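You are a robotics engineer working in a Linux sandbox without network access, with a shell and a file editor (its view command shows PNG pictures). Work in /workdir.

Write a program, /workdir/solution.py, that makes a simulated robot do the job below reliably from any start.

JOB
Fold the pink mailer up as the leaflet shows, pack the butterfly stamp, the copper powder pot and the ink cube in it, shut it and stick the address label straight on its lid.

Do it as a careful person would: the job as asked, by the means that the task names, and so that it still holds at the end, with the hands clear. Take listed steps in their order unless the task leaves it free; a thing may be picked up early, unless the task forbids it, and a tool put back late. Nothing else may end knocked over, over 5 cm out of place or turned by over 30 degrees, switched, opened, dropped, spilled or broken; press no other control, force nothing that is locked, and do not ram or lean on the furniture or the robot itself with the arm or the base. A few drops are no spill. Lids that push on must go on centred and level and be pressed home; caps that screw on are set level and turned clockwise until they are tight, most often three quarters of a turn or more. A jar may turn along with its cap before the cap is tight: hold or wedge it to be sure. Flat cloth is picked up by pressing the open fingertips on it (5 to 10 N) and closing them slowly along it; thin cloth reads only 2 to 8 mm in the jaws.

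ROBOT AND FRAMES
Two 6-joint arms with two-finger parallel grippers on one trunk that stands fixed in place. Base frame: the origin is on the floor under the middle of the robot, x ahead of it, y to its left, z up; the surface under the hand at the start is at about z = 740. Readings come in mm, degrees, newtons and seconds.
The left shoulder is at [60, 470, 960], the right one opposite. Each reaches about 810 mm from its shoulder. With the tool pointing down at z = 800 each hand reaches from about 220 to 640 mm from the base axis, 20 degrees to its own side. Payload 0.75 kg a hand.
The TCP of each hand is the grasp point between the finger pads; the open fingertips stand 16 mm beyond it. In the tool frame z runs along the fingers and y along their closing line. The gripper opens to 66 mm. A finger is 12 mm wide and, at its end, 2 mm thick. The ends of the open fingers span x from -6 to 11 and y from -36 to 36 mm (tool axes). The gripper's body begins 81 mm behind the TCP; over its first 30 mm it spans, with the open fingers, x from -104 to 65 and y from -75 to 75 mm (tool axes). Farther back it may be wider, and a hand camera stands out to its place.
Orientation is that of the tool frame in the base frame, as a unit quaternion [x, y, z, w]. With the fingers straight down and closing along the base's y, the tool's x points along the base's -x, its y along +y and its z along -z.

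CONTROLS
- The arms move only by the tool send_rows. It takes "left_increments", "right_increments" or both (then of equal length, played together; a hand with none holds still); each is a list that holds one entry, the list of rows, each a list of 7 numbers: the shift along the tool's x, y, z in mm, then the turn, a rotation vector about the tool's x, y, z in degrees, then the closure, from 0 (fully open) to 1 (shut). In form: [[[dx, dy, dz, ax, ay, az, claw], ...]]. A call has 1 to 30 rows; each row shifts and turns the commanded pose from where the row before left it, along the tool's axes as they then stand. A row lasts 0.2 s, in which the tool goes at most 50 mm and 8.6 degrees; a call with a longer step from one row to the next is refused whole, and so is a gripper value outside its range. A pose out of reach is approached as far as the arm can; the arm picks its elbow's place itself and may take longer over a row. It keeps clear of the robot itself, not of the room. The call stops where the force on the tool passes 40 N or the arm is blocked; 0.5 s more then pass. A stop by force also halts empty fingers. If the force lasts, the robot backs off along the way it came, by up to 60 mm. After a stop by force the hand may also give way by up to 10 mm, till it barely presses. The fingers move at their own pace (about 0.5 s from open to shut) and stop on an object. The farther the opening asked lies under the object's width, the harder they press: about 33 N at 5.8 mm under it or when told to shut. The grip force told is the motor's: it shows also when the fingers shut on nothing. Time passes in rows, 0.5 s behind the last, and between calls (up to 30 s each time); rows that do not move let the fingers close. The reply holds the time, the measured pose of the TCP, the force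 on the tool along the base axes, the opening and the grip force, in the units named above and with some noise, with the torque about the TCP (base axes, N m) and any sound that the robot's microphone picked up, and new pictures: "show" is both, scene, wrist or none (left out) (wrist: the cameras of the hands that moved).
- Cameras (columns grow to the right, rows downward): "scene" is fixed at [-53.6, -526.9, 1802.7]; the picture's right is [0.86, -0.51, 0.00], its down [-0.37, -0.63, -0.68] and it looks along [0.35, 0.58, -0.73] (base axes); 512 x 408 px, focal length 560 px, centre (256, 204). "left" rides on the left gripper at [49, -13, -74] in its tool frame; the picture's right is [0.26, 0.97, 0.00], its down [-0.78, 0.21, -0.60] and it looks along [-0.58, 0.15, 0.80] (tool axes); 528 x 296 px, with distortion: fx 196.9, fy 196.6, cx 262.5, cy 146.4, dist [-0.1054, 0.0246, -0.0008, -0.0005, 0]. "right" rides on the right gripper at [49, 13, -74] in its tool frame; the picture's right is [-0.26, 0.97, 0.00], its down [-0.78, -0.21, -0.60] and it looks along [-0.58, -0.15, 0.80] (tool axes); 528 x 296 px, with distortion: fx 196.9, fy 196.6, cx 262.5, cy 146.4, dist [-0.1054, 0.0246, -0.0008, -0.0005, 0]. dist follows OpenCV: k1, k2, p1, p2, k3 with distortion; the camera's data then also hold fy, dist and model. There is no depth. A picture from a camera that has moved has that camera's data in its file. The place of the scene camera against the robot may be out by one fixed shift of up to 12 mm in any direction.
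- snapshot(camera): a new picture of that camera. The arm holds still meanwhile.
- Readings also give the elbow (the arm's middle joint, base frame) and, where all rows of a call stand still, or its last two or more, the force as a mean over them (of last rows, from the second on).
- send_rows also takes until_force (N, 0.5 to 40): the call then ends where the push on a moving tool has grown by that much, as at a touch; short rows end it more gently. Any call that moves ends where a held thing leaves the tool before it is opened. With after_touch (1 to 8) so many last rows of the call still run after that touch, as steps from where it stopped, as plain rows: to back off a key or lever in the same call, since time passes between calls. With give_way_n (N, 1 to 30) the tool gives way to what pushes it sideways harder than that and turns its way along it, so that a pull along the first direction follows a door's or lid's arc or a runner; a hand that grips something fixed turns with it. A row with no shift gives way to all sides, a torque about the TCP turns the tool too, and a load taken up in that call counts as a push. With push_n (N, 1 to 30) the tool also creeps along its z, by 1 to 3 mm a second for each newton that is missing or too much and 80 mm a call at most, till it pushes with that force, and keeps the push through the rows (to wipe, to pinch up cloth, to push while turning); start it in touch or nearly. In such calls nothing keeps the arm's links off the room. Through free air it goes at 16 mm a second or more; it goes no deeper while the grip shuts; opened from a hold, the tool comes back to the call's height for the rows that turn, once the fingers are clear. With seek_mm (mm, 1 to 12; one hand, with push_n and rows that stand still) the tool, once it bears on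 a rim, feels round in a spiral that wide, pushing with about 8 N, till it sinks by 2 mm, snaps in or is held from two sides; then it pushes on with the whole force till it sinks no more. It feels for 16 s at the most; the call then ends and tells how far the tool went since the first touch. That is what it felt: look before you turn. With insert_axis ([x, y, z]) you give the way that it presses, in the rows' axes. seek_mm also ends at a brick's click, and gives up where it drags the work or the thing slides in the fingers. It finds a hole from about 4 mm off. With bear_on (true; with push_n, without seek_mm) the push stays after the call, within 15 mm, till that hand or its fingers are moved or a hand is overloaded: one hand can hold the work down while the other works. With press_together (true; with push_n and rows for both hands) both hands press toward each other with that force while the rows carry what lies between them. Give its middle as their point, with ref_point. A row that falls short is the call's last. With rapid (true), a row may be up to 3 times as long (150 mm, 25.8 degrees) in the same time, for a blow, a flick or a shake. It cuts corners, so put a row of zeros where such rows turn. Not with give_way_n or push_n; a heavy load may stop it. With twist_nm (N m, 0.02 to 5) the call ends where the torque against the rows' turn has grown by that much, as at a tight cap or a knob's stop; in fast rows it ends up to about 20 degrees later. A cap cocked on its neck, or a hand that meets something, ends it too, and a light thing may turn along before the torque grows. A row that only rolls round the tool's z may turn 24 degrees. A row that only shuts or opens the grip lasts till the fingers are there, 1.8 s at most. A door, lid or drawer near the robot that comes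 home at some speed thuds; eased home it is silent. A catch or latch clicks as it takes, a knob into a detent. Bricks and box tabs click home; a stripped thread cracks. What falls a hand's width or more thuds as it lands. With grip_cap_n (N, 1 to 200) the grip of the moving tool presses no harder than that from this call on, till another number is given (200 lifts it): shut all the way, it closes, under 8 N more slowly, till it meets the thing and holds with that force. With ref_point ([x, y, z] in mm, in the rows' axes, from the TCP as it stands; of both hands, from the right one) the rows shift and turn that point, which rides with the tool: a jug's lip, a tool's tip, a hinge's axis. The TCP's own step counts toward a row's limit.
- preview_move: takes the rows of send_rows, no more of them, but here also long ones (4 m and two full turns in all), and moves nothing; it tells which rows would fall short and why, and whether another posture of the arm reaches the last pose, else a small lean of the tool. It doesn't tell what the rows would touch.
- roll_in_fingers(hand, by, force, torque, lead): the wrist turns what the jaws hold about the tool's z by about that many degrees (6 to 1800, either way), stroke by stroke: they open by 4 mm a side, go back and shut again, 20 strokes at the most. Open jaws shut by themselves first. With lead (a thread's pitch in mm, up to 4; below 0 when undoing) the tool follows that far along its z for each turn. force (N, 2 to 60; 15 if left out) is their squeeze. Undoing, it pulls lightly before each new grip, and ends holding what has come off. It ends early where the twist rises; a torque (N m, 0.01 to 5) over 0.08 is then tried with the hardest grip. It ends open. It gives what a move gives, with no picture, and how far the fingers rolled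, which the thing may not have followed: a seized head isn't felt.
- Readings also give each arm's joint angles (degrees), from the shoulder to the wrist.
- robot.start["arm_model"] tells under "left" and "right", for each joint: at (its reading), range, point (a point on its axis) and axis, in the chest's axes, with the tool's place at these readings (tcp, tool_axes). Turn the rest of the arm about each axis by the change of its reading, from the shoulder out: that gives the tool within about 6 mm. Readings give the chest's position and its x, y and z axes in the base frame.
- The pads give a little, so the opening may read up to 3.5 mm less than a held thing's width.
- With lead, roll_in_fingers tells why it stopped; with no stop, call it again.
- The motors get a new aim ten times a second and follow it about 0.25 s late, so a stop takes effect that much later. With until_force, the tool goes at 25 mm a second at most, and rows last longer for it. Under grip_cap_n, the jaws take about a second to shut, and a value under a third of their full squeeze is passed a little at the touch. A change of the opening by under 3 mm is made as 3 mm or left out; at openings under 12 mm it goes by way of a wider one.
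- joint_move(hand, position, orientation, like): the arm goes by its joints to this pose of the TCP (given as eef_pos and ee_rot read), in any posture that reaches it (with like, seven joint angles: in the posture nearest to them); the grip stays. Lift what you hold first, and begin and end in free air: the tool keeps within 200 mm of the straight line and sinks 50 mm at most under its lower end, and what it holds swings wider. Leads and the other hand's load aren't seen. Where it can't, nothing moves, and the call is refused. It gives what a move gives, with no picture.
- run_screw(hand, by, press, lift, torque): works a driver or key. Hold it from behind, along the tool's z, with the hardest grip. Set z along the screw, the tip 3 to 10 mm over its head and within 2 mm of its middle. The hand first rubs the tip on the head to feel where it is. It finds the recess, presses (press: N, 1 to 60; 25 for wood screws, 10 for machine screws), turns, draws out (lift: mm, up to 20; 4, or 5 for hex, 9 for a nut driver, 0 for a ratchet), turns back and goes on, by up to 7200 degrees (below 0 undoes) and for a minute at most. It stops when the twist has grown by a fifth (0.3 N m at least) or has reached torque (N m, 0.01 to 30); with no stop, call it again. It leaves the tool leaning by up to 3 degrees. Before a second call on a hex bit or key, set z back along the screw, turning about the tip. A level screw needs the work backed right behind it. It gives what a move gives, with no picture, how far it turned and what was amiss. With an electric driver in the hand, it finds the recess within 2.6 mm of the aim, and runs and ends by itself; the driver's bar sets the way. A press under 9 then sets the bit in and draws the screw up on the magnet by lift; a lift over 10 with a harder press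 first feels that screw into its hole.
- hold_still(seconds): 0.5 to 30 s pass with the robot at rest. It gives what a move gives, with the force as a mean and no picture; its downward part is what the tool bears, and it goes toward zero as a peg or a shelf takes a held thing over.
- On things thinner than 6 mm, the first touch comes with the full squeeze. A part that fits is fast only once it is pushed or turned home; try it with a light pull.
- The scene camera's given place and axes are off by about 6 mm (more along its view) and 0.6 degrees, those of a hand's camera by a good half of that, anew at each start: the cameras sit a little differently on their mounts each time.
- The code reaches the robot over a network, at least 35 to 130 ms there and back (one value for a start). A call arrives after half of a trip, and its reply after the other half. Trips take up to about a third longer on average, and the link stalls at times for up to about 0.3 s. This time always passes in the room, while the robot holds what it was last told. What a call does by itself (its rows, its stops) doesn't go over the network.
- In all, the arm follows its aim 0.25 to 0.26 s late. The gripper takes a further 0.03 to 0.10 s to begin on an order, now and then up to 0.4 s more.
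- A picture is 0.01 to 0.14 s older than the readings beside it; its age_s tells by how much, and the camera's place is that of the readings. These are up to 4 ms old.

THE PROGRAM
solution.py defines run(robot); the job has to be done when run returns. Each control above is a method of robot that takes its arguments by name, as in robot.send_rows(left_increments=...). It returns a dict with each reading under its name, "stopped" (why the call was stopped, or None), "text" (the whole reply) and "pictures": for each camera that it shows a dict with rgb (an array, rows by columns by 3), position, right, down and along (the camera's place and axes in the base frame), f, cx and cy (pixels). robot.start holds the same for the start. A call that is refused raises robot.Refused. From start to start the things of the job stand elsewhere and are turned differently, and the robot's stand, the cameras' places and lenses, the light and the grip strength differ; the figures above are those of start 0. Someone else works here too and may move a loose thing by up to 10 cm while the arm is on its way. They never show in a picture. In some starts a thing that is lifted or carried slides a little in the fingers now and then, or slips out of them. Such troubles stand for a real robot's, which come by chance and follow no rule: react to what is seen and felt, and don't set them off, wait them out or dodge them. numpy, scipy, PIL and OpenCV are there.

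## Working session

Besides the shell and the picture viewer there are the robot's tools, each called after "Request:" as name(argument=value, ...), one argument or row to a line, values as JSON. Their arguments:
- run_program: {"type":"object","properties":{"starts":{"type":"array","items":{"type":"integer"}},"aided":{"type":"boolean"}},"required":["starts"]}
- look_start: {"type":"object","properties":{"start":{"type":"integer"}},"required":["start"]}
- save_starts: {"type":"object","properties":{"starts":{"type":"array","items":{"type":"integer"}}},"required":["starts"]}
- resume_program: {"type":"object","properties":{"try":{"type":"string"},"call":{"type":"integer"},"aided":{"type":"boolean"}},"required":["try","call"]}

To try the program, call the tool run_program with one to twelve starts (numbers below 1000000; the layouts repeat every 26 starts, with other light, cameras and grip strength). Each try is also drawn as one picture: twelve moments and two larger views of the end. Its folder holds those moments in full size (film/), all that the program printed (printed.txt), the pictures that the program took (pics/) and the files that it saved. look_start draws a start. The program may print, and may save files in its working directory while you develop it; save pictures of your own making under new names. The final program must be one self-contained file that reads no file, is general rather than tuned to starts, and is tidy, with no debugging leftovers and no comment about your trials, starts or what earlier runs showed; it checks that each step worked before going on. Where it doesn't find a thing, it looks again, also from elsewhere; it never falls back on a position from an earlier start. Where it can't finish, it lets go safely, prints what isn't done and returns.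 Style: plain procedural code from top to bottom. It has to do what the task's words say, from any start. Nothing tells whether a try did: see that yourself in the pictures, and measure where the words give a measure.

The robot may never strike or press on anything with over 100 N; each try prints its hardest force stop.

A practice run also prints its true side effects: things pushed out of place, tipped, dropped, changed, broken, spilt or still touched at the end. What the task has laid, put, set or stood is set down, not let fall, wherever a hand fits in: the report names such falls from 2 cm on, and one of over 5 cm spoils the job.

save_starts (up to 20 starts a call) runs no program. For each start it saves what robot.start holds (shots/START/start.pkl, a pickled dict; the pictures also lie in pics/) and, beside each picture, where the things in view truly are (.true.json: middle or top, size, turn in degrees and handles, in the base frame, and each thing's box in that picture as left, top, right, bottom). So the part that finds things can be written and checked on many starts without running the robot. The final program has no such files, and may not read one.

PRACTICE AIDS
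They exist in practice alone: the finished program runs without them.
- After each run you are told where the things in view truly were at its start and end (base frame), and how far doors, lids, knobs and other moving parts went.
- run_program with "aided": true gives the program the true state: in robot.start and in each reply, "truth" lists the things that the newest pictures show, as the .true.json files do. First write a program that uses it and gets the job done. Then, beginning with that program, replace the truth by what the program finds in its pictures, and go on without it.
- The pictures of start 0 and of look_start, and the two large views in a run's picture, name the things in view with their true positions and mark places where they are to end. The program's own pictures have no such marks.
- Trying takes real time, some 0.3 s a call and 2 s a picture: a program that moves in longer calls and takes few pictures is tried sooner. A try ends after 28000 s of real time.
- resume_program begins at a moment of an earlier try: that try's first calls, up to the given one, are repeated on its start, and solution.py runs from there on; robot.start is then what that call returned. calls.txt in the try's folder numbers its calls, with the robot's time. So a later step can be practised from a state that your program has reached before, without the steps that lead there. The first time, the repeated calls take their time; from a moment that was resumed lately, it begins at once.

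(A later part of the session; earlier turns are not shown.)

```bash
cd /workdir && ls && wc src/*.py && cat tmp/n.sh && tmp/n.sh 072_start0 12 14 220
```

```text
__pycache__
b.sh
dev
mk.sh
pics
runs
shots
solution.py
src
start0
tmp
  422  2581 17269 src/a_motion.py
  441  3199 21849 src/b_vision.py
 1091  6668 46989 src/c_job.py
  192  1167  9246 src/dev.py
 2146 13615 95353 total
#!/bin/bash
# n.sh run a b : notes between steps a and b
awk -v a=$2 -v b=$3 '/== /{k=$3} k>=a && k<=b' /workdir/runs/$1/notes.txt | sed -e 's/| unknown.*|/|/' -e 's/TEXT ..stopped in/STOP/' -e 's/: the force on the tool passed its limit at//' -e 's/(the readings.*//' -e 's/  */ /g' -e 's/\. / /g' -e 's/\.\]/]/g' | cut -c1-${4:-190}
 274 == 12 set the mailer square
 279 [385 119 -85] Lfe=90 Rfe=87 Lbe=90 F=76 | moved [ 1 -0 0] err [-0 0 -0.4] B~33 | square_up:1559
 296 [397 147 -89] Lfe=90 Rfe=87 Lbe=90 F=92 | moved [2 2 1] err [ 0 0 -0.2] B~32 | square_up:1566
 296 == 13 crease the right side
 307 [396 147 -90] Lbe=91 Lfe=90 B=83 F=92 | moved [-1 -0 -0] err [-1 -1 -0.2] Rout~3 Rtop~-1 Rin~-1 | crease_side:1625
 314 probe heeled [1 2 0] Lbe=89 Lout=6 Lfe=90 Rfe=87 B=83 T=6 | l off [ 0 -1 1] w1.9 r off [-0 -0 0] w65.5 
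 318 probe up [-1 2 -1] Lbe=92 Rin=4 Rtop=5 Lfe=90 Rfe=89 Rout=83 | l off [1 0 1] w1.9 r off [ 2 2 -3] w65.9 
 320 probe 70 [-1 2 -2] Lbe=92 Rin=6 Lfe=90 Rtop=72 Rfe=89 Rout=81 F=91 | l off [1 0 1] w1.9 r off [ 5 3 -5] w58.5 
 323 probe 118 [-2 3 -2] Lbe=92 Rin=71 Rtop=66 Rfe=89 Rout=85 Lfe=90 Rbe=89 F=91 | l off [1 2 2] w1.9 r off [-3 3 8] w10.4 
 327 [393 147 -91] Lbe=92 Lfe=90 B=92 F=91 Rin=35 | moved [-3 1 -1] err [-1 -1 0] Rout~47 Rtop~52 Rin~20 | crease_side:1641
 327 == 14 roll the right side over
 330 [393 147 -91] Lbe=91 Lfe=90 B=79 F=91 | moved [-0 -0 0] err [-1 -1 0] Rout~47 Rtop~52 Rin~21 | roll_side:1665
 336 probe over [ 1 1 -1] Lbe=92 Rtop=64 Rin=46 Rout=74 Rfe=88 Lfe=90 Rbe=93 | l off [2 2 2] w1.9 r off [-0 1 0] w49.2 
 338 STOP row 17 (right hand): the held thing left the tool; the commanded pose is now the measured one']
 341 probe curl [ 1 2 -0] Rin=96 Lbe=92 Rout=88 Rfe=89 Rtop=61 Rbe=89 Lfe=90 | l off [1 1 2] w1.9 r off [-3 1 6] w29.2 
 344 probe pinch [ 1 3 -1] Lbe=93 Rout=90 Rin=110 Rfe=90 Rtop=70 Rbe=90 Lfe=90 | l off [-0 2 3] w1.9 r off [0 1 0] w8.5 
 351 probe free [-0 0 -0] Lbe=92 Rin=64 Lfe=90 Rtop=45 Rfe=87 Rout=51 Rbe=89 | l off [3 1 3] w1.9 r off [ 1 1 -1] w32.6 
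 361 [392 144 -91] Lbe=92 Lfe=90 B=91 F=88 | moved [-1 -3 0] err [-1 -3 0.3] Rout~47 Rtop~83 Rin~16 | roll_side:1691
 364 [392 146 -90] Lbe=90 Lfe=90 B=78 F=88 | moved [0 2 1] err [-1 -1 0.9] Rout~46 Rtop~79 Rin~15 | roll_side:1665
 370 probe over [ 3 3 -1] Lbe=91 Rin=64 Rtop=43 Rfe=88 Rout=80 Lfe=90 Rbe=91 | l off [-0 1 2] w1.9 r off [ 0 -1 -0] w50.3 
 373 probe curl [3 2 0] Lbe=90 Rin=95 Rfe=89 Rout=88 Rtop=61 Rbe=89 Lfe=90 | l off [0 1 2] w1.9 r off [-3 -2 8] w30.0 
 376 probe pinch [ 3 4 -1] Lbe=91 Rfe=90 Rin=111 Rout=90 Rtop=69 Rbe=90 Lfe=90 | l off [-1 1 2] w1.9 r off [ 0 -1 -0] w8.1 
 383 probe free [ 3 4 -1] Lbe=91 Rin=65 Lfe=90 Rtop=45 Rfe=87 Rout=52 Rbe=89 | l off [-1 1 2] w1.9 r off [-0 -1 -1] w33.3 
 392 [393 147 -90] Lbe=91 Lfe=90 B=92 F=86 | moved [1 1 0] err [-2 -3 0.5] Rout~51 Rtop~45 Rin~63 | roll_side:1691
 395 [393 148 -90] Lbe=91 Lfe=90 B=79 F=86 | moved [-0 1 0] err [-2 -2 0.6] Rout~49 Rtop~43 Rin~61 | roll_side:1665
 401 probe over [ 2 3 -1] Lbe=92 Rin=65 Rtop=44 Rfe=88 Rout=80 Lfe=90 Rbe=91 | l off [-2 2 2] w1.9 r off [ 0 -0 1] w50.3 
 404 probe curl [ 2 3 -1] Rin=121 Lbe=92 Rtop=22 Rout=87 Rfe=89 Rbe=89 Lfe=90 | l off [-2 2 2] w1.9 r off [-5 2 21] w31.8 
 407 probe pinch [-2 2 -2] Lbe=92 Rtop=35 Rin=131 Rout=91 Rfe=90 Rbe=90 Lfe=90 | l off [ 0 -0 2] w1.9 r off [0 1 3] w12.9 
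 410 probe pinch [-0 1 -1] Lbe=91 Rtop=60 Rin=120 Rout=90 Rfe=90 Rbe=90 Lfe=90 | l off [-0 -1 2] w1.9 r off [ 3 2 -0] w8.1 
 417 probe free [-0 1 -1] Lbe=91 Rin=76 Lfe=90 Rtop=41 Rfe=87 Rout=52 Rbe=89 | l off [-0 -1 2] w1.9 r off [ 2 1 -2] w33.3 
 426 [391 146 -91] Lbe=91 Lfe=90 B=92 F=87 lid=-4 Rbe=89 | moved [-2 -3 -1] err [-2 -4 0.5] Rout~54 Rtop~77 Rin~33 | roll_side:1691
 429 [391 147 -90] Lbe=91 Lfe=90 B=79 lid=-4 F=87 Rbe=89 | moved [-0 1 0] err [-2 -2 0.7] Rout~53 Rtop~74 Rin~32 | roll_side:1665
 435 probe over [ 3 4 -1] Lbe=92 Rin=76 Rtop=38 Rfe=88 Rout=80 Lfe=90 Rbe=90 | l off [-2 1 1] w1.9 r off [-1 -1 1] w50.3 
 438 probe curl [ 3 4 -1] Lbe=92 Rin=115 Rout=89 Rfe=89 Rtop=41 Rbe=89 Lfe=90 | l off [-2 1 2] w1.9 r off [-4 -1 9] w30.0 
 441 probe pinch [ 3 4 -1] Lbe=91 Rfe=90 Rin=121 Rout=90 Rtop=58 Rbe=90 Lfe=90 | l off [-2 0 2] w1.9 r off [ 0 1 -1] w8.1 
 448 probe free [ 3 3 -0] Lbe=91 Rin=76 Lfe=90 Rtop=41 Rfe=87 Rout=52 Rbe=89 | l off [-2 0 2] w1.9 r off [0 1 0] w32.6 
 456 [393 147 -90] Lbe=91 Lfe=90 B=92 F=88 lid=-4 Rbe=91 | moved [2 0 1] err [-1 -3 0.8] Rout~55 Rtop~66 Rin~56 | roll_side:1691
```

```bash
cd /workdir && cat src/c_job.py
```

```text
# ---------------------------------------------------------------- poses about the mailer

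def at(u, v, z=0.0):
    """A point given in the mailer's frame, with z counted from the table."""
    return np.r_[S['place'][:2], TABLE] + Rz(S['place'][2]) @ [u, v, z]


def lean(azimuth, tilt, roll=0.0):
    """Hand axes with the azimuth counted from the mailer's u."""
    return hand_axes(S['place'][2] + azimuth, tilt, roll)


def pitched(R, angle):
    """Hand axes turned about the mailer's u, the tips toward the lid."""
    return rotv(np.radians(angle) * heading(S['place'][2])) @ R


def sideways(h, tilt=30, pitch=0, roll=None):
    """Hand axes that lean in from the hand's own side, by default with the camera toward the robot."""
    return pitched(lean(90 + 90 * SIDE[h], tilt, 90 * SIDE[h] if roll is None else roll), pitch)


def facing(h, tilt=0):
    """Hand axes for work on a side, pitched so that the gripper's motor stays off the upright lid."""
    return sideways(h, tilt, np.interp(tilt, (15, 30), (30, 14)))


def side_arc(h, crease, v, angle, radius, ahead=0.0):
    """Point on the arc of a flap that folds in from the hand's side."""
    return at(SIDE[h] * (crease + radius * cos(angle) - ahead), v, radius * sin(angle))


def front_arc(u, angle, radius, ahead=0.0):
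    return at(u, -51.5 - radius * cos(angle) + ahead, radius * sin(angle))


def ear_key(wall, style, width=None, press=0):
    """The left hand's grip on the standing back ear when the back wall is at that angle with the table."""
    offset, roll = {'low ear': (22, 0), 'high ear': (46, 180)}[style]
    p = at(-84.8, 51.5 + 25 * cos(wall) - 18 * sin(wall), 1.4 + 25 * sin(wall) + 18 * cos(wall))
    return key(p, lean(90, wall - offset, roll), width, press)


def under_key(v, z, tilt, width=66):
    """The right hand's lower finger under the front wall."""
    return key(at(22, v, z), lean(105, tilt, -90), width, finger=1)


def sweep_key(h, angle, z=16):
    """Shut fingertips on the circle of a front ear."""
    R = sideways(h, np.interp(angle, (20, 80), (8, 24)), np.interp(angle, (20, 90, 150), (22, 0, -12)))
    return key(at(SIDE[h] * (84.8 + 33 * cos(angle)), -51.5 + 33 * sin(angle), z), R, 0)


def front_key(angle, width=None, press=0):
    """The left hand's grip on the front wall."""
    return key(front_arc(-28, angle, 30), sideways('left', 25, 90 - angle, 0), width, press)


def side_key(h, u, z, tilt, width, finger=-1):
    """The leading (-1) or the trailing (1) finger of the hand that rolls a side wall over."""
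    return key(at(SIDE[h] * u, np.interp(z, (12, 28), (-6, -14)), z), facing(h, tilt + 0.3), width, finger=finger)


def wall_key(h, width=None, press=0):
    return key(at(SIDE[h] * 85, -14, 26), facing(h), width, press)


def wing_key(h, angle, radius=30):
    """Fingers that carry a wing of the upright lid round while the rear one stays behind the lid."""
    u, v = 76.8 + radius * cos(angle) + 5 * sin(angle), LID - radius * sin(angle)
    width = max(0, LID + 4 - v)
    return key(at(SIDE[h] * u, v + width / 2, 114), sideways(h, 50 if h == 'left' else 35, roll=180), width)


def tuck_key(angle, radius=36):
    """Shut fingertips on the back of the tuck flap of the upright lid."""
    p = at(0, LID - radius * sin(angle) + 3 * cos(angle), 154.6 + radius * cos(angle) + 4 * sin(angle))
    return key(p, sideways('right', 35, roll=180), 0)


def on_lid(lid, radius):
    """(v, z) of a point on the outside of the lid."""
    return np.array([52.4 - radius * sin(lid) + 1.4 * cos(lid), 54.5 + radius * cos(lid) + 1.4 * sin(lid)])


def on_tuck(lid, tuck, depth):
    a = lid + tuck
    return np.array([52.4 - 100.1 * sin(lid) - depth * sin(a) + 1.4 * cos(a), 54.5 + 100.1 * cos(lid) + depth * cos(a) + 1.4 * sin(a)])


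def lid_key(lid):
    return key(at(0, *on_lid(lid, 86)), sideways('right', np.interp(lid, (0, 60), (35, 15)), np.interp(lid, (0, 70), (0, 28)), 0), 0)


def vee_key(front, back, lead=(0, 0), press=0):
    """The right hand's two fingertips at two points (v, z) in the mailer's middle plane."""
    d = back - front
    v, z = (front + back) / 2 + lead
    return key(at(0, v, z + 1.5), sideways('right', 15, np.degrees(np.arctan2(d[1], d[0])), 0), np.linalg.norm(d), press)


def item_key(name, foot, azimuth, width=None):
    """A grip on a thing whose foot is at that point."""
    size, pitch, height = (ITEMS[name][k] for k in ('size', 'pitch', 'grip'))
    ahead = (size[2] - height) / 2 * sin(pitch) / cos(pitch)
    return key(foot + ahead * heading(azimuth) + height * UP, hand_axes(azimuth, pitch, 180), width)


def packed_key(name, width=None):
    return item_key(name, at(*ITEMS[name]['goal'], CARD), S['place'][2] + 90, width)


def lay_key(angle, radius, width=0, back=0):
    """The right hand with the label's near end, its far end on the lid."""
    R = lean(90, np.interp(angle, (5, 52), (58, S['label tilt'])), -90)
    return key(at(LABEL_U, 46.5 - radius * cos(angle) - back, 55.5 + radius * sin(angle)), R, width, finger=1 if width else 0)


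def drag_keys(middle, swing, reach, z=CARD, press=0):
    """Both hands' tips on the flat blank, on either side of a point."""
    keys = {}
    for h, s in SIDE.items():
        p = np.r_[middle, TABLE + z] + reach * heading(swing - 90 * s)
        tilt = np.interp(np.linalg.norm((p - S[h]['point'][1])[:2]), (420, 700), (10, 36))
        keys[h] = key(p, hand_axes(65 * s, tilt, 90 * s), 0, press)
    return keys


# ---------------------------------------------------------------- room to work

def needs(stage):
    """The most demanding keys of a stage, and the angles at which the card then stands."""
    if stage in HANDS:
        h, o, s = stage, other(stage), SIDE[stage]
        return [(o, key(at(-s * 34, 42), sideways(o, 20), 0)), (h, key(at(s * 142, 74), sideways(h, 8), 66, finger=1)),
                (h, key(at(s * 51, 74), sideways(h, 25), 30, finger=1))], {}
    if stage == 'back':
        return [('left', ear_key(0, 'low ear', 33)), ('right', key(at(55, -22), facing('right', 16), 0))], {}
    if stage == 'front':
        return [('left', ear_key(82, 'low ear', 0)), ('left', ear_key(18, 'low ear', 33)), ('right', under_key(-106, 10, 26)),
                ('right', under_key(-78, 8, 34)), ('right', key(at(28, -108, 20), sideways('right'), 0)),
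                ('left', key(at(-10, 33), sideways('left', 30, 9), 0))], {'back': 30}
    if stage in ('left ear', 'right ear'):
        h = stage.split()[0]
        return [(h, key(at(SIDE[h] * 108, -100, 16), sweep_key(h, 0)[1], 0)), (h, sweep_key(h, 90)), (h, sweep_key(h, 162)),
                (other(h), key(at(0, 0), sideways(other(h), 28), 0))], {'back': 35}
    if stage in ('left side', 'right side'):
        h = stage.split()[0]
        hold = [('left', ear_key(a, 'high ear', 33)) for a in (35, 95)] + [('left', front_key(90, 36))] if h == 'right' else [('right', wall_key('right', 0))]
        work = [side_key(h, u, z, tilt, 66, 1) for u, z, tilt in ((208, 14, 30), (155, 68, 30), (133, 79, 25), (110, 82, 20), (91, 80, 15))]
        work += [side_key(h, 160, 60, 15, 14), side_key(h, 52, 27, 7, 39), wall_key(h, 0)]
        return hold + [(h, k) for k in work], {'back': 35} if h == 'right' else {'back': 90, 'right outer': 90}
    lid = [tuck_key(-35, 42), lid_key(-19), lid_key(80), lay_key(52, 74), lay_key(4, 72, 16, 24)]
    return ([('left', packed_key(name, 50)) for name in ITEMS] + [(h, wing_key(h, -40, 38)) for h in HANDS]
            + [('left', key(at(-86, 5, 56), sideways('left', 35), 0))] + [('right', k) for k in lid]), {'back': 90, 'left outer': 90, 'right outer': 90}


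def gap(P, names):
    """How far points stay from the things of those names."""
    least = np.full(P.shape[:-1], 99.0)
    for name in names:
        top, yaw = (at(0, 0), S['place'][2]) if name == TRAY else S['seen'][name]
        for middle, half in SHAPES[name]:
            Q = np.abs((P - top) @ Rz(yaw) - middle) - half
            least = np.minimum(least, np.linalg.norm(np.maximum(Q, 0), axis=-1) + np.minimum(Q.max(-1), 0))
    return least


def balls_at(h, goal):
    p, R, width, _ = goal
    balls = hand_balls(h, width)
    return p + (balls[:, :3] - TIP) @ R.T, balls[:, 3]


def hand_room(h, goal, names, shifts=np.zeros((1, 3))):
    """For each shift of a key, the least that is left of the arm's reach, the wrist's bend and the gaps to stand and things."""
    P, r = balls_at(h, goal)
    P = P + shifts[:, None]
    x, y, z = (goal[0] - 216 * goal[1][:, 2] + shifts - S[h]['point'][1]).T
    level = np.hypot(x, y)
    span = np.hypot(level, z)
    slope = np.arctan2(z, level) - np.arccos(np.minimum((span ** 2 - 3450) / (600 * span), 1))
    forearm = np.c_[x / level * np.cos(slope), y / level * np.cos(slope), np.sin(slope)]
    bend = np.degrees(np.arccos(np.minimum(forearm @ goal[1][:, 2], 1)))
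    stand = np.hypot(np.maximum(P[..., 0] - 180, 0), np.maximum(P[..., 2] - 833, 0)) - 5
    return np.min([585 - span, bend - 2, (np.minimum(stand, gap(P, names)) - r).min(1)], axis=0)


def card_points(fold, place):
    frames = panel_frames(fold, place)
    return np.vstack([PANEL_EDGE[name][::6] @ R.T + t for name, (R, t) in frames.items()])


def best_shift(keys, card, names, middle):
    """The shift that brings a point of the mailer to where keys and card have most room, and that room."""
    XY = np.mgrid[280:445:5.0, -100:205:5.0].reshape(2, -1).T
    shifts = np.vstack([np.zeros(3), np.c_[XY - middle[:2], np.zeros(len(XY))]])
    room = np.min([hand_room(h, k, names, shifts) for h, k in keys]
                  + [gap(card + f * shifts[:, None], names).min(1) + 8 * (f < 1) for f in (0.5, 1)], axis=0)
    high = np.vstack([balls_at(h, k)[0] + np.outer(balls_at(h, k)[1], [1, 0, 0]) for h, k in keys] + [card])
    leaflet = S['far'] + 10 - (high[:, 0] - 0.6 * (high[:, 2] - TABLE)).max() - shifts[:, 0]
    support = middle[0] + shifts[:, 0] - min(S['near'] + 100, 365) + 10
    room = np.min([room, leaflet, support], axis=0)
    i = np.argmax(np.minimum(room, 14) - 0.025 * np.linalg.norm(shifts, axis=1) - 2 * shifts.any(1))
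    return shifts[i], room[i]


def best_place(stage, names=None):
    """The shift of the mailer that suits a stage, and the room that it leaves."""
    keys, fold = needs(stage)
    return best_shift(keys, card_points(fold, S['place']), S['seen'] if names is None else names, at(0, 0))


def make_room(h, stage):
    """Drag the mailer with the hand that holds it to the place for a stage; by a wall it is also turned square."""
    turn = wrap(-90 - S['place'][2]) if S[h]['holds'] == 'wall' else 0
    S['place'][2] += turn
    shift = best_place(stage)[0]
    if shift.any() or abs(turn) > 1:
        p, R = aimed(h)
        goal = at(0, 0) + Rz(turn) @ (p - at(0, 0)) + shift
        lag = give(h, 3 * (goal - p) / np.linalg.norm(goal - p))
        glide(h, [key(q, Rz(turn) @ R, None, S[h]['press']) for q in (goal + lag, goal)], 4, 2)
        S['place'][:2] += shift[:2]


# ---------------------------------------------------------------- looking and holding

def park(h):
    rise(h, 200)
    travel(h, key([300, -SIDE[h] * 400, 950], hand_axes(SIDE[h] * 20, 0), 66))


def release(h):
    """Let go of the card; a back wall that is held up by its ear is eased back first."""
    if S[h]['holds'] in ('low ear', 'high ear') and S['fold']['back'] > 50 and not S['latched']:
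        turn_ear(42, 4)
    if S[h]['holds'] == 'wing':
        leave_wing(h)
    elif S[h]['holds']:
        let_go(h, back=110 if S[h]['holds'] == 'lid' else 60)


def aside(h, height=200):
    """Take a hand to its place beside the mailer, from where its camera sees it."""
    release(h)
    goal, (p, R) = in_reach(h, key(at(0, 0, height) - [80, SIDE[h] * 150, 0], hand_axes(SIDE[h] * 60, 15), 66)), aimed(h)
    if np.linalg.norm(p - goal[0]) + 100 * np.linalg.norm(R - goal[1]) > 40:
        rise(h, 90)
        travel(h, goal)


def look():
    """Measure the mailer anew, the free hands standing aside; again from elsewhere if it is not where it was."""
    hands = [h for h in HANDS if not S[h]['press']]
    for height in (200, 280, 200, 245):
        before = at(0, 0)
        for h in hands:
            aside(h, height)
        if locate(hands) and np.linalg.norm(at(0, 0) - before) < 40:
            return
    raise Failed('the mailer is not to be seen')


def inspect(name, h, top):
    """Look for a thing from close above a point."""
    rise(h, top[2] - TABLE + 125)
    travel(h, in_reach(h, key(top + [-20, 0, 125], hand_axes(0, 0), 66)))
    return spot(name, h, top)


def search(*names):
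    """Look for things from high over the table, strip by strip, and make sure of each from close by."""
    h, missing = 'right' if LABEL in names else 'left', list(names)
    park(other(h))
    for y in -SIDE[h] * np.array([300, 130, 470, -30]):
        pics = []
        for x, tilt in ((300, 0), (330, 20), (440, 20)):
            rise(h, 230)
            travel(h, in_reach(h, key([x, y, TABLE + 250], hand_axes(0, tilt), 66)))
            pics.append(view(h))
        for name in list(missing):
            middle = np.array([450, y, TABLE + (FEEDER if name == LABEL else ITEMS[name]['size'][2])])
            found = sorted((match(pic, name, middle, 270) for pic in pics), key=lambda option: -option[0])
            if any(score > SURE[name] - 0.12 and inspect(name, h, top) for score, top, _ in found):
                missing.remove(name)
        if not missing:
            break
    park(h)
    return not missing


def pin(h, u, v, R, stage=None, force=18):
    """Hold the base down with the shut fingertips, in place of the other hand, and drag it to the place for a stage."""
    if S[other(h)]['press']:
        aside(other(h))
    release(h)
    for drag in (9, 13, 15):
        height = 12 + 1.5 * (60 - v) * sin(S['fold']['base'])
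        first = max((pitched(R, -a) for a in range(0, 31, 5)), key=lambda Q: min(hand_room(h, key(at(u, v), Q, 0), [])[0], 1))
        descend(h, key(at(u, v, height), first, 0), height + 2 if S[h]['press'] else 110)
        glide(h, [key(at(u, v, CARD), first), key(at(u, v, CARD), first, 0, drag)], 3)
        S['fold']['base'] = 0
        if stage:
            make_room(h, stage)
        glide(h, [key(aimed(h)[0], R, 0, drag), key(aimed(h)[0], R, 0, force)], 3, 3)
        if not stage:
            return
        look()
        if np.linalg.norm((aimed(h)[0] - at(u, v))[:2]) < 14:
            return
    raise Failed('the mailer does not follow the fingers')


def pinch(h, part, goal, press, height=110):
    """Take a part of the card between the fingers and bear down on it."""
    descend(h, over(goal, goal[0][2] - TABLE + 42), height)
    settle(h, goal)
    grip(h, 0)
    S[h]['holds'] = part
    if S[h]['width'] < 0.8:
        raise Failed('the %s is not between the %s fingers' % (part, h))
    glide(h, [key(*goal[:2], 0, press)], 3)


def take_ear(style, press):
    """Take the left back ear, and note the hinge about which it will swing."""
    wall = S['fold']['back'] - S['fold']['base']
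< truncated lines 330-717 >
        if S['fold']['back'] > 74:
            return
        aside(o)
        look()
    raise Failed('the back wall does not stand up')


def set_back_wall(angle):
    """Until the right side locks it, the back wall leans back for that side to pass the lid, then stands square."""
    if not S['latched']:
        turn_ear(angle, 11)


def heel(h, angle):
    """Have the mailer tipped by an angle about its lower edge on the side of the hand that holds it."""
    (p, R), edge = aimed(h), at(SIDE[h] * 88, 0)
    Q = rotv(np.radians(SIDE[h] * (angle - S['heel'])) * heading(S['place'][2] + 90))
    S['heel'] = angle
    glide(h, [key(edge + Q @ (p - edge), Q @ R, None, S[h]['press'])], 3, 2)


def side_creases(h):
    return [h + ' outer', h + ' top', h + ' inner']


def side_angles(h):
    """How far a side's outer wall stands up, and how far its inner wall is curled over."""
    outer, top, inner = [S['fold'][name] for name in side_creases(h)]
    return outer, top + inner


def rolled(h):
    return side_angles(h)[0] > 80 and side_angles(h)[1] > 150


def crease_side(h):
    """Get a finger under a side, stand its outer wall against the ears and break the crease on top of it."""
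    def about_foot(angle, radius):
        return side_key(h, 88.2 + radius * cos(angle), 1.4 + radius * sin(angle), np.interp(angle, (45, 88), (30, 15)), 66, 1)

    def about_top(angle, radius, lead=0):
        u, z = 88.2 - radius * sin(angle) - lead * cos(angle), 54.4 + radius * cos(angle) - lead * sin(angle)
        return side_key(h, u, z, 15, np.interp(angle, (40, 70, 95), (66, 42, 10)), 1)

    hold_for(h)
    S['clicked'] = False
    heel(other(h), 6.5)
    descend(h, side_key(h, 208, 14, 30, 66, 1))
    glide(h, [side_key(h, 187, 12, 30, 66, 1)])
    probe('heeled')
    heel(other(h), 0)
    glide(h, [about_foot(a, r) for a, r in ((15, 98), (30, 96), (45, 94), (60, 90), (75, 84), (88, 79))])
    probe('up')
    glide(h, [about_top(10, 25, 9), about_top(40, 27, 9), about_top(70, 31, 9), about_top(50, 31)], 4)
    probe('70')
    set_back_wall(95)
    glide(h, [about_top(70, 31, 9), about_top(95, 35, 6), about_top(118, 40, 6)], 4)
    probe('118')
    glide(h, [about_top(90, 40), about_top(55, 42)] + [side_key(h, u, z, 15, 50, 1) for u, z in ((90, 92), (135, 90), (150, 120))], 8)
    S['fold'].update(zip(side_creases(h), (40, 48, 16)))
    look()
    return side_angles(h)[1] > 35


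def press_side(h):
    """From a pinch on a rolled side, push its inner wall down, then press on its top."""
    grip(h, 0, grip_cap_n=10)
    p, R = where(h)
    for press in (10, 18):
        glide(h, [key(p, R, 0, press)], 3)
    glide(h, [key(where(h)[0], R, 0)], 3)
    u = (where(h)[0] - at(0, 0)) @ heading(S['place'][2])
    grip(h, 33, grip_cap_n=200)
    rise(h, 75)
    probe('free')
    p, R = at(u - SIDE[h] * 1.5, -16, 57), facing(h)
    settle(h, key(p + 12 * UP, R, 5))
    for press in (13, 22):
        glide(h, [key(p, R, 5, press)], 3)
    rise(h, 75)


def roll_side(h):
    """Stand an outer wall up, curl its inner wall over the ears and bring the tab to its slot."""
    hold_for(h)
    outer, curl = side_angles(h)
    if curl < 85:
        descend(h, side_key(h, 160, 60, 15, 14), 130)
        glide(h, [side_key(h, 88.2 + 76 * cos(a), 1.4 + 76 * sin(a), 15, min(a - 40, 50)) for a in np.linspace(55, 108, 6)]
              + [side_key(h, 57, 60, 15, 50)])
    else:  # the side is hooked over already: the trailing finger stands it up
        keys = [side_key(h, 90 + 54 * cos(a) - 9 * sin(tilt) + gap, 54 * sin(a) - 8 * cos(tilt), tilt, 66, 1)
                for a, tilt, gap in zip(np.linspace(outer, 90, 4), (10, 18, 26, 34), (8, 0, 0, -2))]
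        descend(h, keys[0], 120)
        glide(h, keys[1:] + [side_key(h, 46, 62, 20, 50)], 4)
    probe('over')
    set_back_wall(95)
    glide(h, [side_key(h, 51, 45, 15, 50), side_key(h, 52, 27, 7, 39), side_key(h, 57, 14, 0, 34), side_key(h, 61, 11, 0, 30)], 3)
    probe('curl')
    for rock in (5, 9):  # leaning the hand lifts the inner wall, so that its tab can slide over the base
        z = where(h, fingertip(aimed(h)[1], S[h]['width'], -1))[0][2] - TABLE
        glide(h, [side_key(h, u, z + tilt / 4, tilt, width) for u, tilt, width in ((62, 0, 29), (71, 0.8 * rock, 17), (78, rock, 6), (80, 0, 0))], 2, 2)
        grip(h, 0)
        probe('pinch')
        if S[h]['width'] < 12:
            break
    if not 5 < S[h]['width'] < 13:
        raise Failed('the inner wall has not come round')
    press_side(h)
    S['fold'].update(dict.fromkeys(side_creases(h), 90))
    look()
    return rolled(h)


def lock(angles):
    """Note creases that can no longer move."""
    S['fold'].update(angles)
    S['latched'] += list(angles)


def latch_side(h):
    """Squeeze and press a rolled side until its tab has clicked home."""
    if not rolled(h) and not roll_side(h):
        return False
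    if not S['clicked']:
        descend(h, wall_key(h, 36), 75)
        grip(h, 0)
        press_side(h)
        look()
    if not (S['clicked'] and rolled(h)):
        return False
    lock(dict.fromkeys(side_creases(h), 90) | {'base': 0, 'front': 88.5, 'back': 88.5, h + ' front ear': 88, h + ' back ear': 88})
    if h == 'right':
        let_go('left', 22, 12)
        aside('left')
    return True


# ---------------------------------------------------------------- packing and shutting

def place_tray():
    """Slide the tray to where it is packed, shut and labelled."""
    h = 'right'
    for _ in range(3):
        if not S[h]['holds']:
            look()
            if abs(wrap(S['place'][2] + 90)) < 7 and np.linalg.norm(best_place('tray')[0]) < 16:
                return True
            pinch(h, 'wall', wall_key(h, 36), 8, 75)
        make_room(h, 'tray')
        let_go(h)
    return False


def pack(name):
    """Carry a thing round to the left of the tray, in over its wall, and stand it in its place."""
    h = 'left'
    (u, v), height = ITEMS[name]['goal'], ITEMS[name]['grip'] + 84
    if not in_tray(name):
        if not place_tray():
            return False
        gate = key(at(-220, -45, height), packed_key(name)[1])
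        descend(h, gate)
        turned = pick_up(name)
        cross(name, gate)
        locate(['right'])
        goal = packed_key(name)
        glide(h, [key(at(u, -25, height), goal[1]), over(goal, height - 10)], 15, 7, True)
        set_down(goal)
        S['seen'][name] = at(u, v, CARD + ITEMS[name]['size'][2]), S['place'][2] + 90 + turned
        glide(h, [key(at(u, -20, 90), goal[1], 66)], 15, 7, True)
        found = spot(name, h)
        glide(h, [gate], 20, 7, True)
        locate(['right'])
        if not (found or search(name)) or not in_tray(name):
            return False
    del S['seen'][name]  # from now on it goes where the tray goes
    return True


def take_wing(h):
    """Carry a wing round onto the upright lid and squeeze the two together."""
    descend(h, wing_key(h, -40, 38), 170)
    glide(h, [wing_key(h, a, np.interp(a, (60, 110), (37, 30))) for a in np.r_[-15:166:15, 175]])
    grip(h, 0)
    probe(h + ' wing')
    if S[h]['width'] < 3.5:
        glide(h, [wing_key(h, -60, 38)], 8)
        raise Failed('the %s wing has not come round' % h)
    S[h]['holds'] = 'wing'


def bear_down(h, press):
    """Press down on what a hand holds, and follow it should it sink."""
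    for _ in range(2):
        p, R = aimed(h)
        glide(h, [key(np.r_[p[:2], min(p[2], where(h)[0][2])], R, None, press)], 3)


def leave_wing(h):
    glide(h, [wing_key(h, a, r) for a, r in ((175, 30), (150, 30), (120, 30), (90, 30), (55, 36), (40, 60))], 8)
    rise(h, 170)
    S[h]['holds'] = None
    S['fold'][h + ' wing'] = 100


def fold_left_wing():
    """Fold the left wing while the right hand holds the lid; the left hand then holds it on."""
    o = 'right'
    if S[o]['holds'] != 'lid':
        if not place_tray():
            return False
        pinch(o, 'lid', key(at(10, LID, 134), sideways(o, 35, roll=180), 40), 8, 225)
    take_wing('left')
    release(o)
    return True


def hold_lid():
    """Have the left hand hold the upright lid by its folded wing."""
    if not S['left']['holds']:
        look()
        take_wing('left')
    bear_down('left', 10)


def fold_right_wing():
    hold_lid()
    take_wing('right')
    leave_wing('right')
    look()
    return S['fold']['right wing'] > 80


def fold_tuck_flap():
    h = 'right'
    hold_lid()
    descend(h, tuck_key(-35, 42), 225)
    glide(h, [tuck_key(a) for a in (-15, 0, 15, 30, 45, 60, 75, 90, 105, 118, 130)])
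    probe('tuck')
    glide(h, [tuck_key(a, r) for a, r in ((100, 36), (70, 38), (40, 42), (20, 70))], 8)
    S['fold']['tuck'] = 55
    leave_wing('left')
    look()
    return S['fold']['tuck'] > 35


def shut_lid():
    """Break the lid's crease, then bring the lid down with one finger on it and one holding the tuck flap in."""
    h, o = 'right', 'left'
    span = np.array([cos(28), sin(28)])

    def on_flap(lid, tuck, lead):
        return vee_key(on_tuck(lid, tuck, 33), on_tuck(lid, tuck, 33) + 40 * span, lead)

    def on_both(lid, tuck, depth, lead):
        return vee_key(on_tuck(lid, tuck, depth), on_lid(lid, 76), lead)

    def on_top(lid, radius, lead=(0, 0), press=0):
        return vee_key(on_lid(lid, radius) - 60 * span, on_lid(lid, radius), lead, press)

    R = sideways(o, 35)
    descend(o, key(at(-86, 5, 68), R, 0), 130)
    glide(o, [key(at(-86, 5, 56), R), key(at(-86, 5, 56), R, 0, 20)], 3)
    look()
    clear = vee_key(np.array([-20, 146]), np.array([-20, 146]) + 10 * span)
    if S['fold']['lid'] < 30:
        descend(h, key(at(130, 82, 140), lid_key(0)[1], 0), 140)
        glide(h, [lid_key(-19)], 15, free=True)
        glide(h, [lid_key(a) for a in range(0, 81, 10)], 7)
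        probe('lid80')
        glide(h, [lid_key(a) for a in (65, 50, 36)] + [clear], 8)
    else:
        descend(h, clear, 200)
    glide(h, [on_flap(38, 50, (0, 0))], 8)
    glide(h, [on_flap(48, 55, (0, -2)), on_flap(55, 64, (1, -3)), on_flap(56, 80, (4, -3)), on_both(55, 98, 32, (7, -2)),
              on_both(55, 109, 31, (9, -2)), on_both(65, 108, 30, (9, -3)), on_both(76, 106, 25, (9, -4))], 4)
    probe('vee')
    glide(h, [on_top(78, 80, (0, -4))], 2)
    glide(h, [on_top(90, 82, (0, -2)), on_top(90, 82, press=12)], 3)
    rise(h, 130)
    rise(o, 130)
    S['fold'].update(lid=90, tuck=90)
    look()
    if min(S['fold']['lid'], S['fold']['tuck']) < 77:
        return False
    lock({'lid': 90, 'tuck': 90, 'left wing': 90, 'right wing': 90})
    return True


# ---------------------------------------------------------------- the label

def label_key(y, z, width, tilt=None):
    """The right hand's lower fingertip at a place along the label in the feeder."""
    middle, yaw = S['seen'][LABEL]
    return key(middle + y * heading(yaw + 90) + z * UP, hand_axes(yaw + 90, tilt or S['label tilt'], -90), width, finger=1)


def take_label():
    """Pinch the end of the label that stands out of the feeder and peel it off."""
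    h = 'right'
    look()
    room = {tilt: min(8, hand_room(h, label_key(-62, -12, 40, tilt), [])[0]) - 0.2 * abs(tilt - 45) for tilt in range(36, 55, 3)}
    S['label tilt'] = max(room, key=room.get)
    descend(h, label_key(-66, 45, 40), 170)
    if not spot(LABEL, h):
        search(LABEL)
        return False
    descend(h, label_key(-62, -12, 40), 100)
    glide(h, [label_key(-36, -12, 40)], 4)
    glide(h, [label_key(-33, -6, 25), label_key(-32, 0, 8)], 2)
    grip(h, 0)
    glide(h, [label_key(-30, 20, 0), label_key(-35, 45, 0), label_key(-60, 80, 0)], 3)
    return match(view(h), LABEL, S['seen'][LABEL][0], 16)[0] < SURE[LABEL]


def stick_label():
    """Set the label's far end on the lid, lay it down toward the front and press it on all over."""
    h, o = 'right', 'left'
    R = sideways(o, 30)
    descend(h, over(lay_key(52, 74), 130), 150)
    settle(h, over(lay_key(52, 74), 122))
    glide(h, [lay_key(a, r) for a, r in ((52, 74), (48, 73.8), (40, 73.5), (30, 73), (20, 72.5), (12, 72), (6, 72))], 3)
    descend(o, key(at(LABEL_U, 35, 70), R, 0))
    glide(o, [key(at(LABEL_U, 35, 56), R), key(at(LABEL_U, 35, 56), R, 0, 4)], 3)
    glide(h, [lay_key(6, 72, 16), lay_key(4, 72, 16, 12), lay_key(6, 72, 16, 24)], 2)
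    aside(h)
    for u, v in [(u, v) for v in (30, 0, -30) for u in (0, -22, 22)]:
        p = at(LABEL_U + u, v, 56)
        glide(o, [key(aimed(o)[0], R), key(aimed(o)[0] + 10 * UP, R), key(p + 10 * UP, R), key(p, R), key(p, R, 0, 5)], 4)
    rise(o)
    look()
    park(o)
    found = inspect(LABEL, h, at(LABEL_U, 0, 56))
    park(h)
    top, yaw = S['seen'][LABEL]
    return found and np.linalg.norm(top - at(LABEL_U, 0, 56)) < 16 and abs(wrap(yaw - S['place'][2])) < 6


# ---------------------------------------------------------------- the job

def steps():
    """What has to be done, in order: its name, how often to try, the creases that it moves, the function and its arguments."""
    todo = [('find the blank', 4, [], survey), ('find the things to pack', 2, [], search, *ITEMS), ('find the label', 2, [], search, LABEL),
            ('clear a space for folding', 3, [], clear_space), ('turn the blank', 10, [], turn_blank)]
    todo += [('fold the %s back ear' % h, 3, [h + ' back ear'], fold_back_ear, h) for h in HANDS]
    todo += [('fold the back wall', 4, ['back'], fold_back_wall),
             ('lift the front wall', 3, ['base', 'back', 'front'], start_front_wall),
             ('fold the front wall', 4, ['back', 'front', 'left front ear', 'right front ear'], fold_front_wall)]
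    todo += [('fold the %s front ear' % h, 3, ['back', 'front', h + ' front ear'], fold_front_ear, h) for h in HANDS[::-1]]
    todo += [('set the mailer square', 4, ['base', 'back', 'front'], square_up)]
    for h in HANDS[::-1]:
        creases = side_creases(h) + ['back'] * (h == 'right')
        todo += [('crease the %s side' % h, 3, creases, crease_side, h), ('roll the %s side over' % h, 4, creases, roll_side, h),
                 ('latch the %s side' % h, 4, creases, latch_side, h)]
    todo += [('pack the ' + name, 4, [], pack, name) for name in ITEMS]
    return todo + [('fold the left wing', 3, ['lid'], fold_left_wing), ('fold the right wing', 3, ['lid', 'right wing'], fold_right_wing),
                   ('fold the tuck flap', 3, ['lid', 'tuck'], fold_tuck_flap),
                   ('shut the lid', 3, ['lid', 'tuck'], shut_lid),
                   ('take the label', 3, [], take_label), ('stick the label on', 1, [], stick_label)]


def run(robot):
    setup(robot)
    todo = steps()
    try:
        while todo:
            what, tries, S['creases'], act, *args = todo[0]
            attempt(what, act, *args, tries=tries)
            todo.pop(0)
    except (Failed, robot.Refused) as trouble:
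        print('Stopped: %s. Not done: %s.' % (trouble, '; '.join(step[0] for step in todo)))
        for h in sorted(HANDS, key=lambda h: S[h]['press']):
            back_off(h)
```

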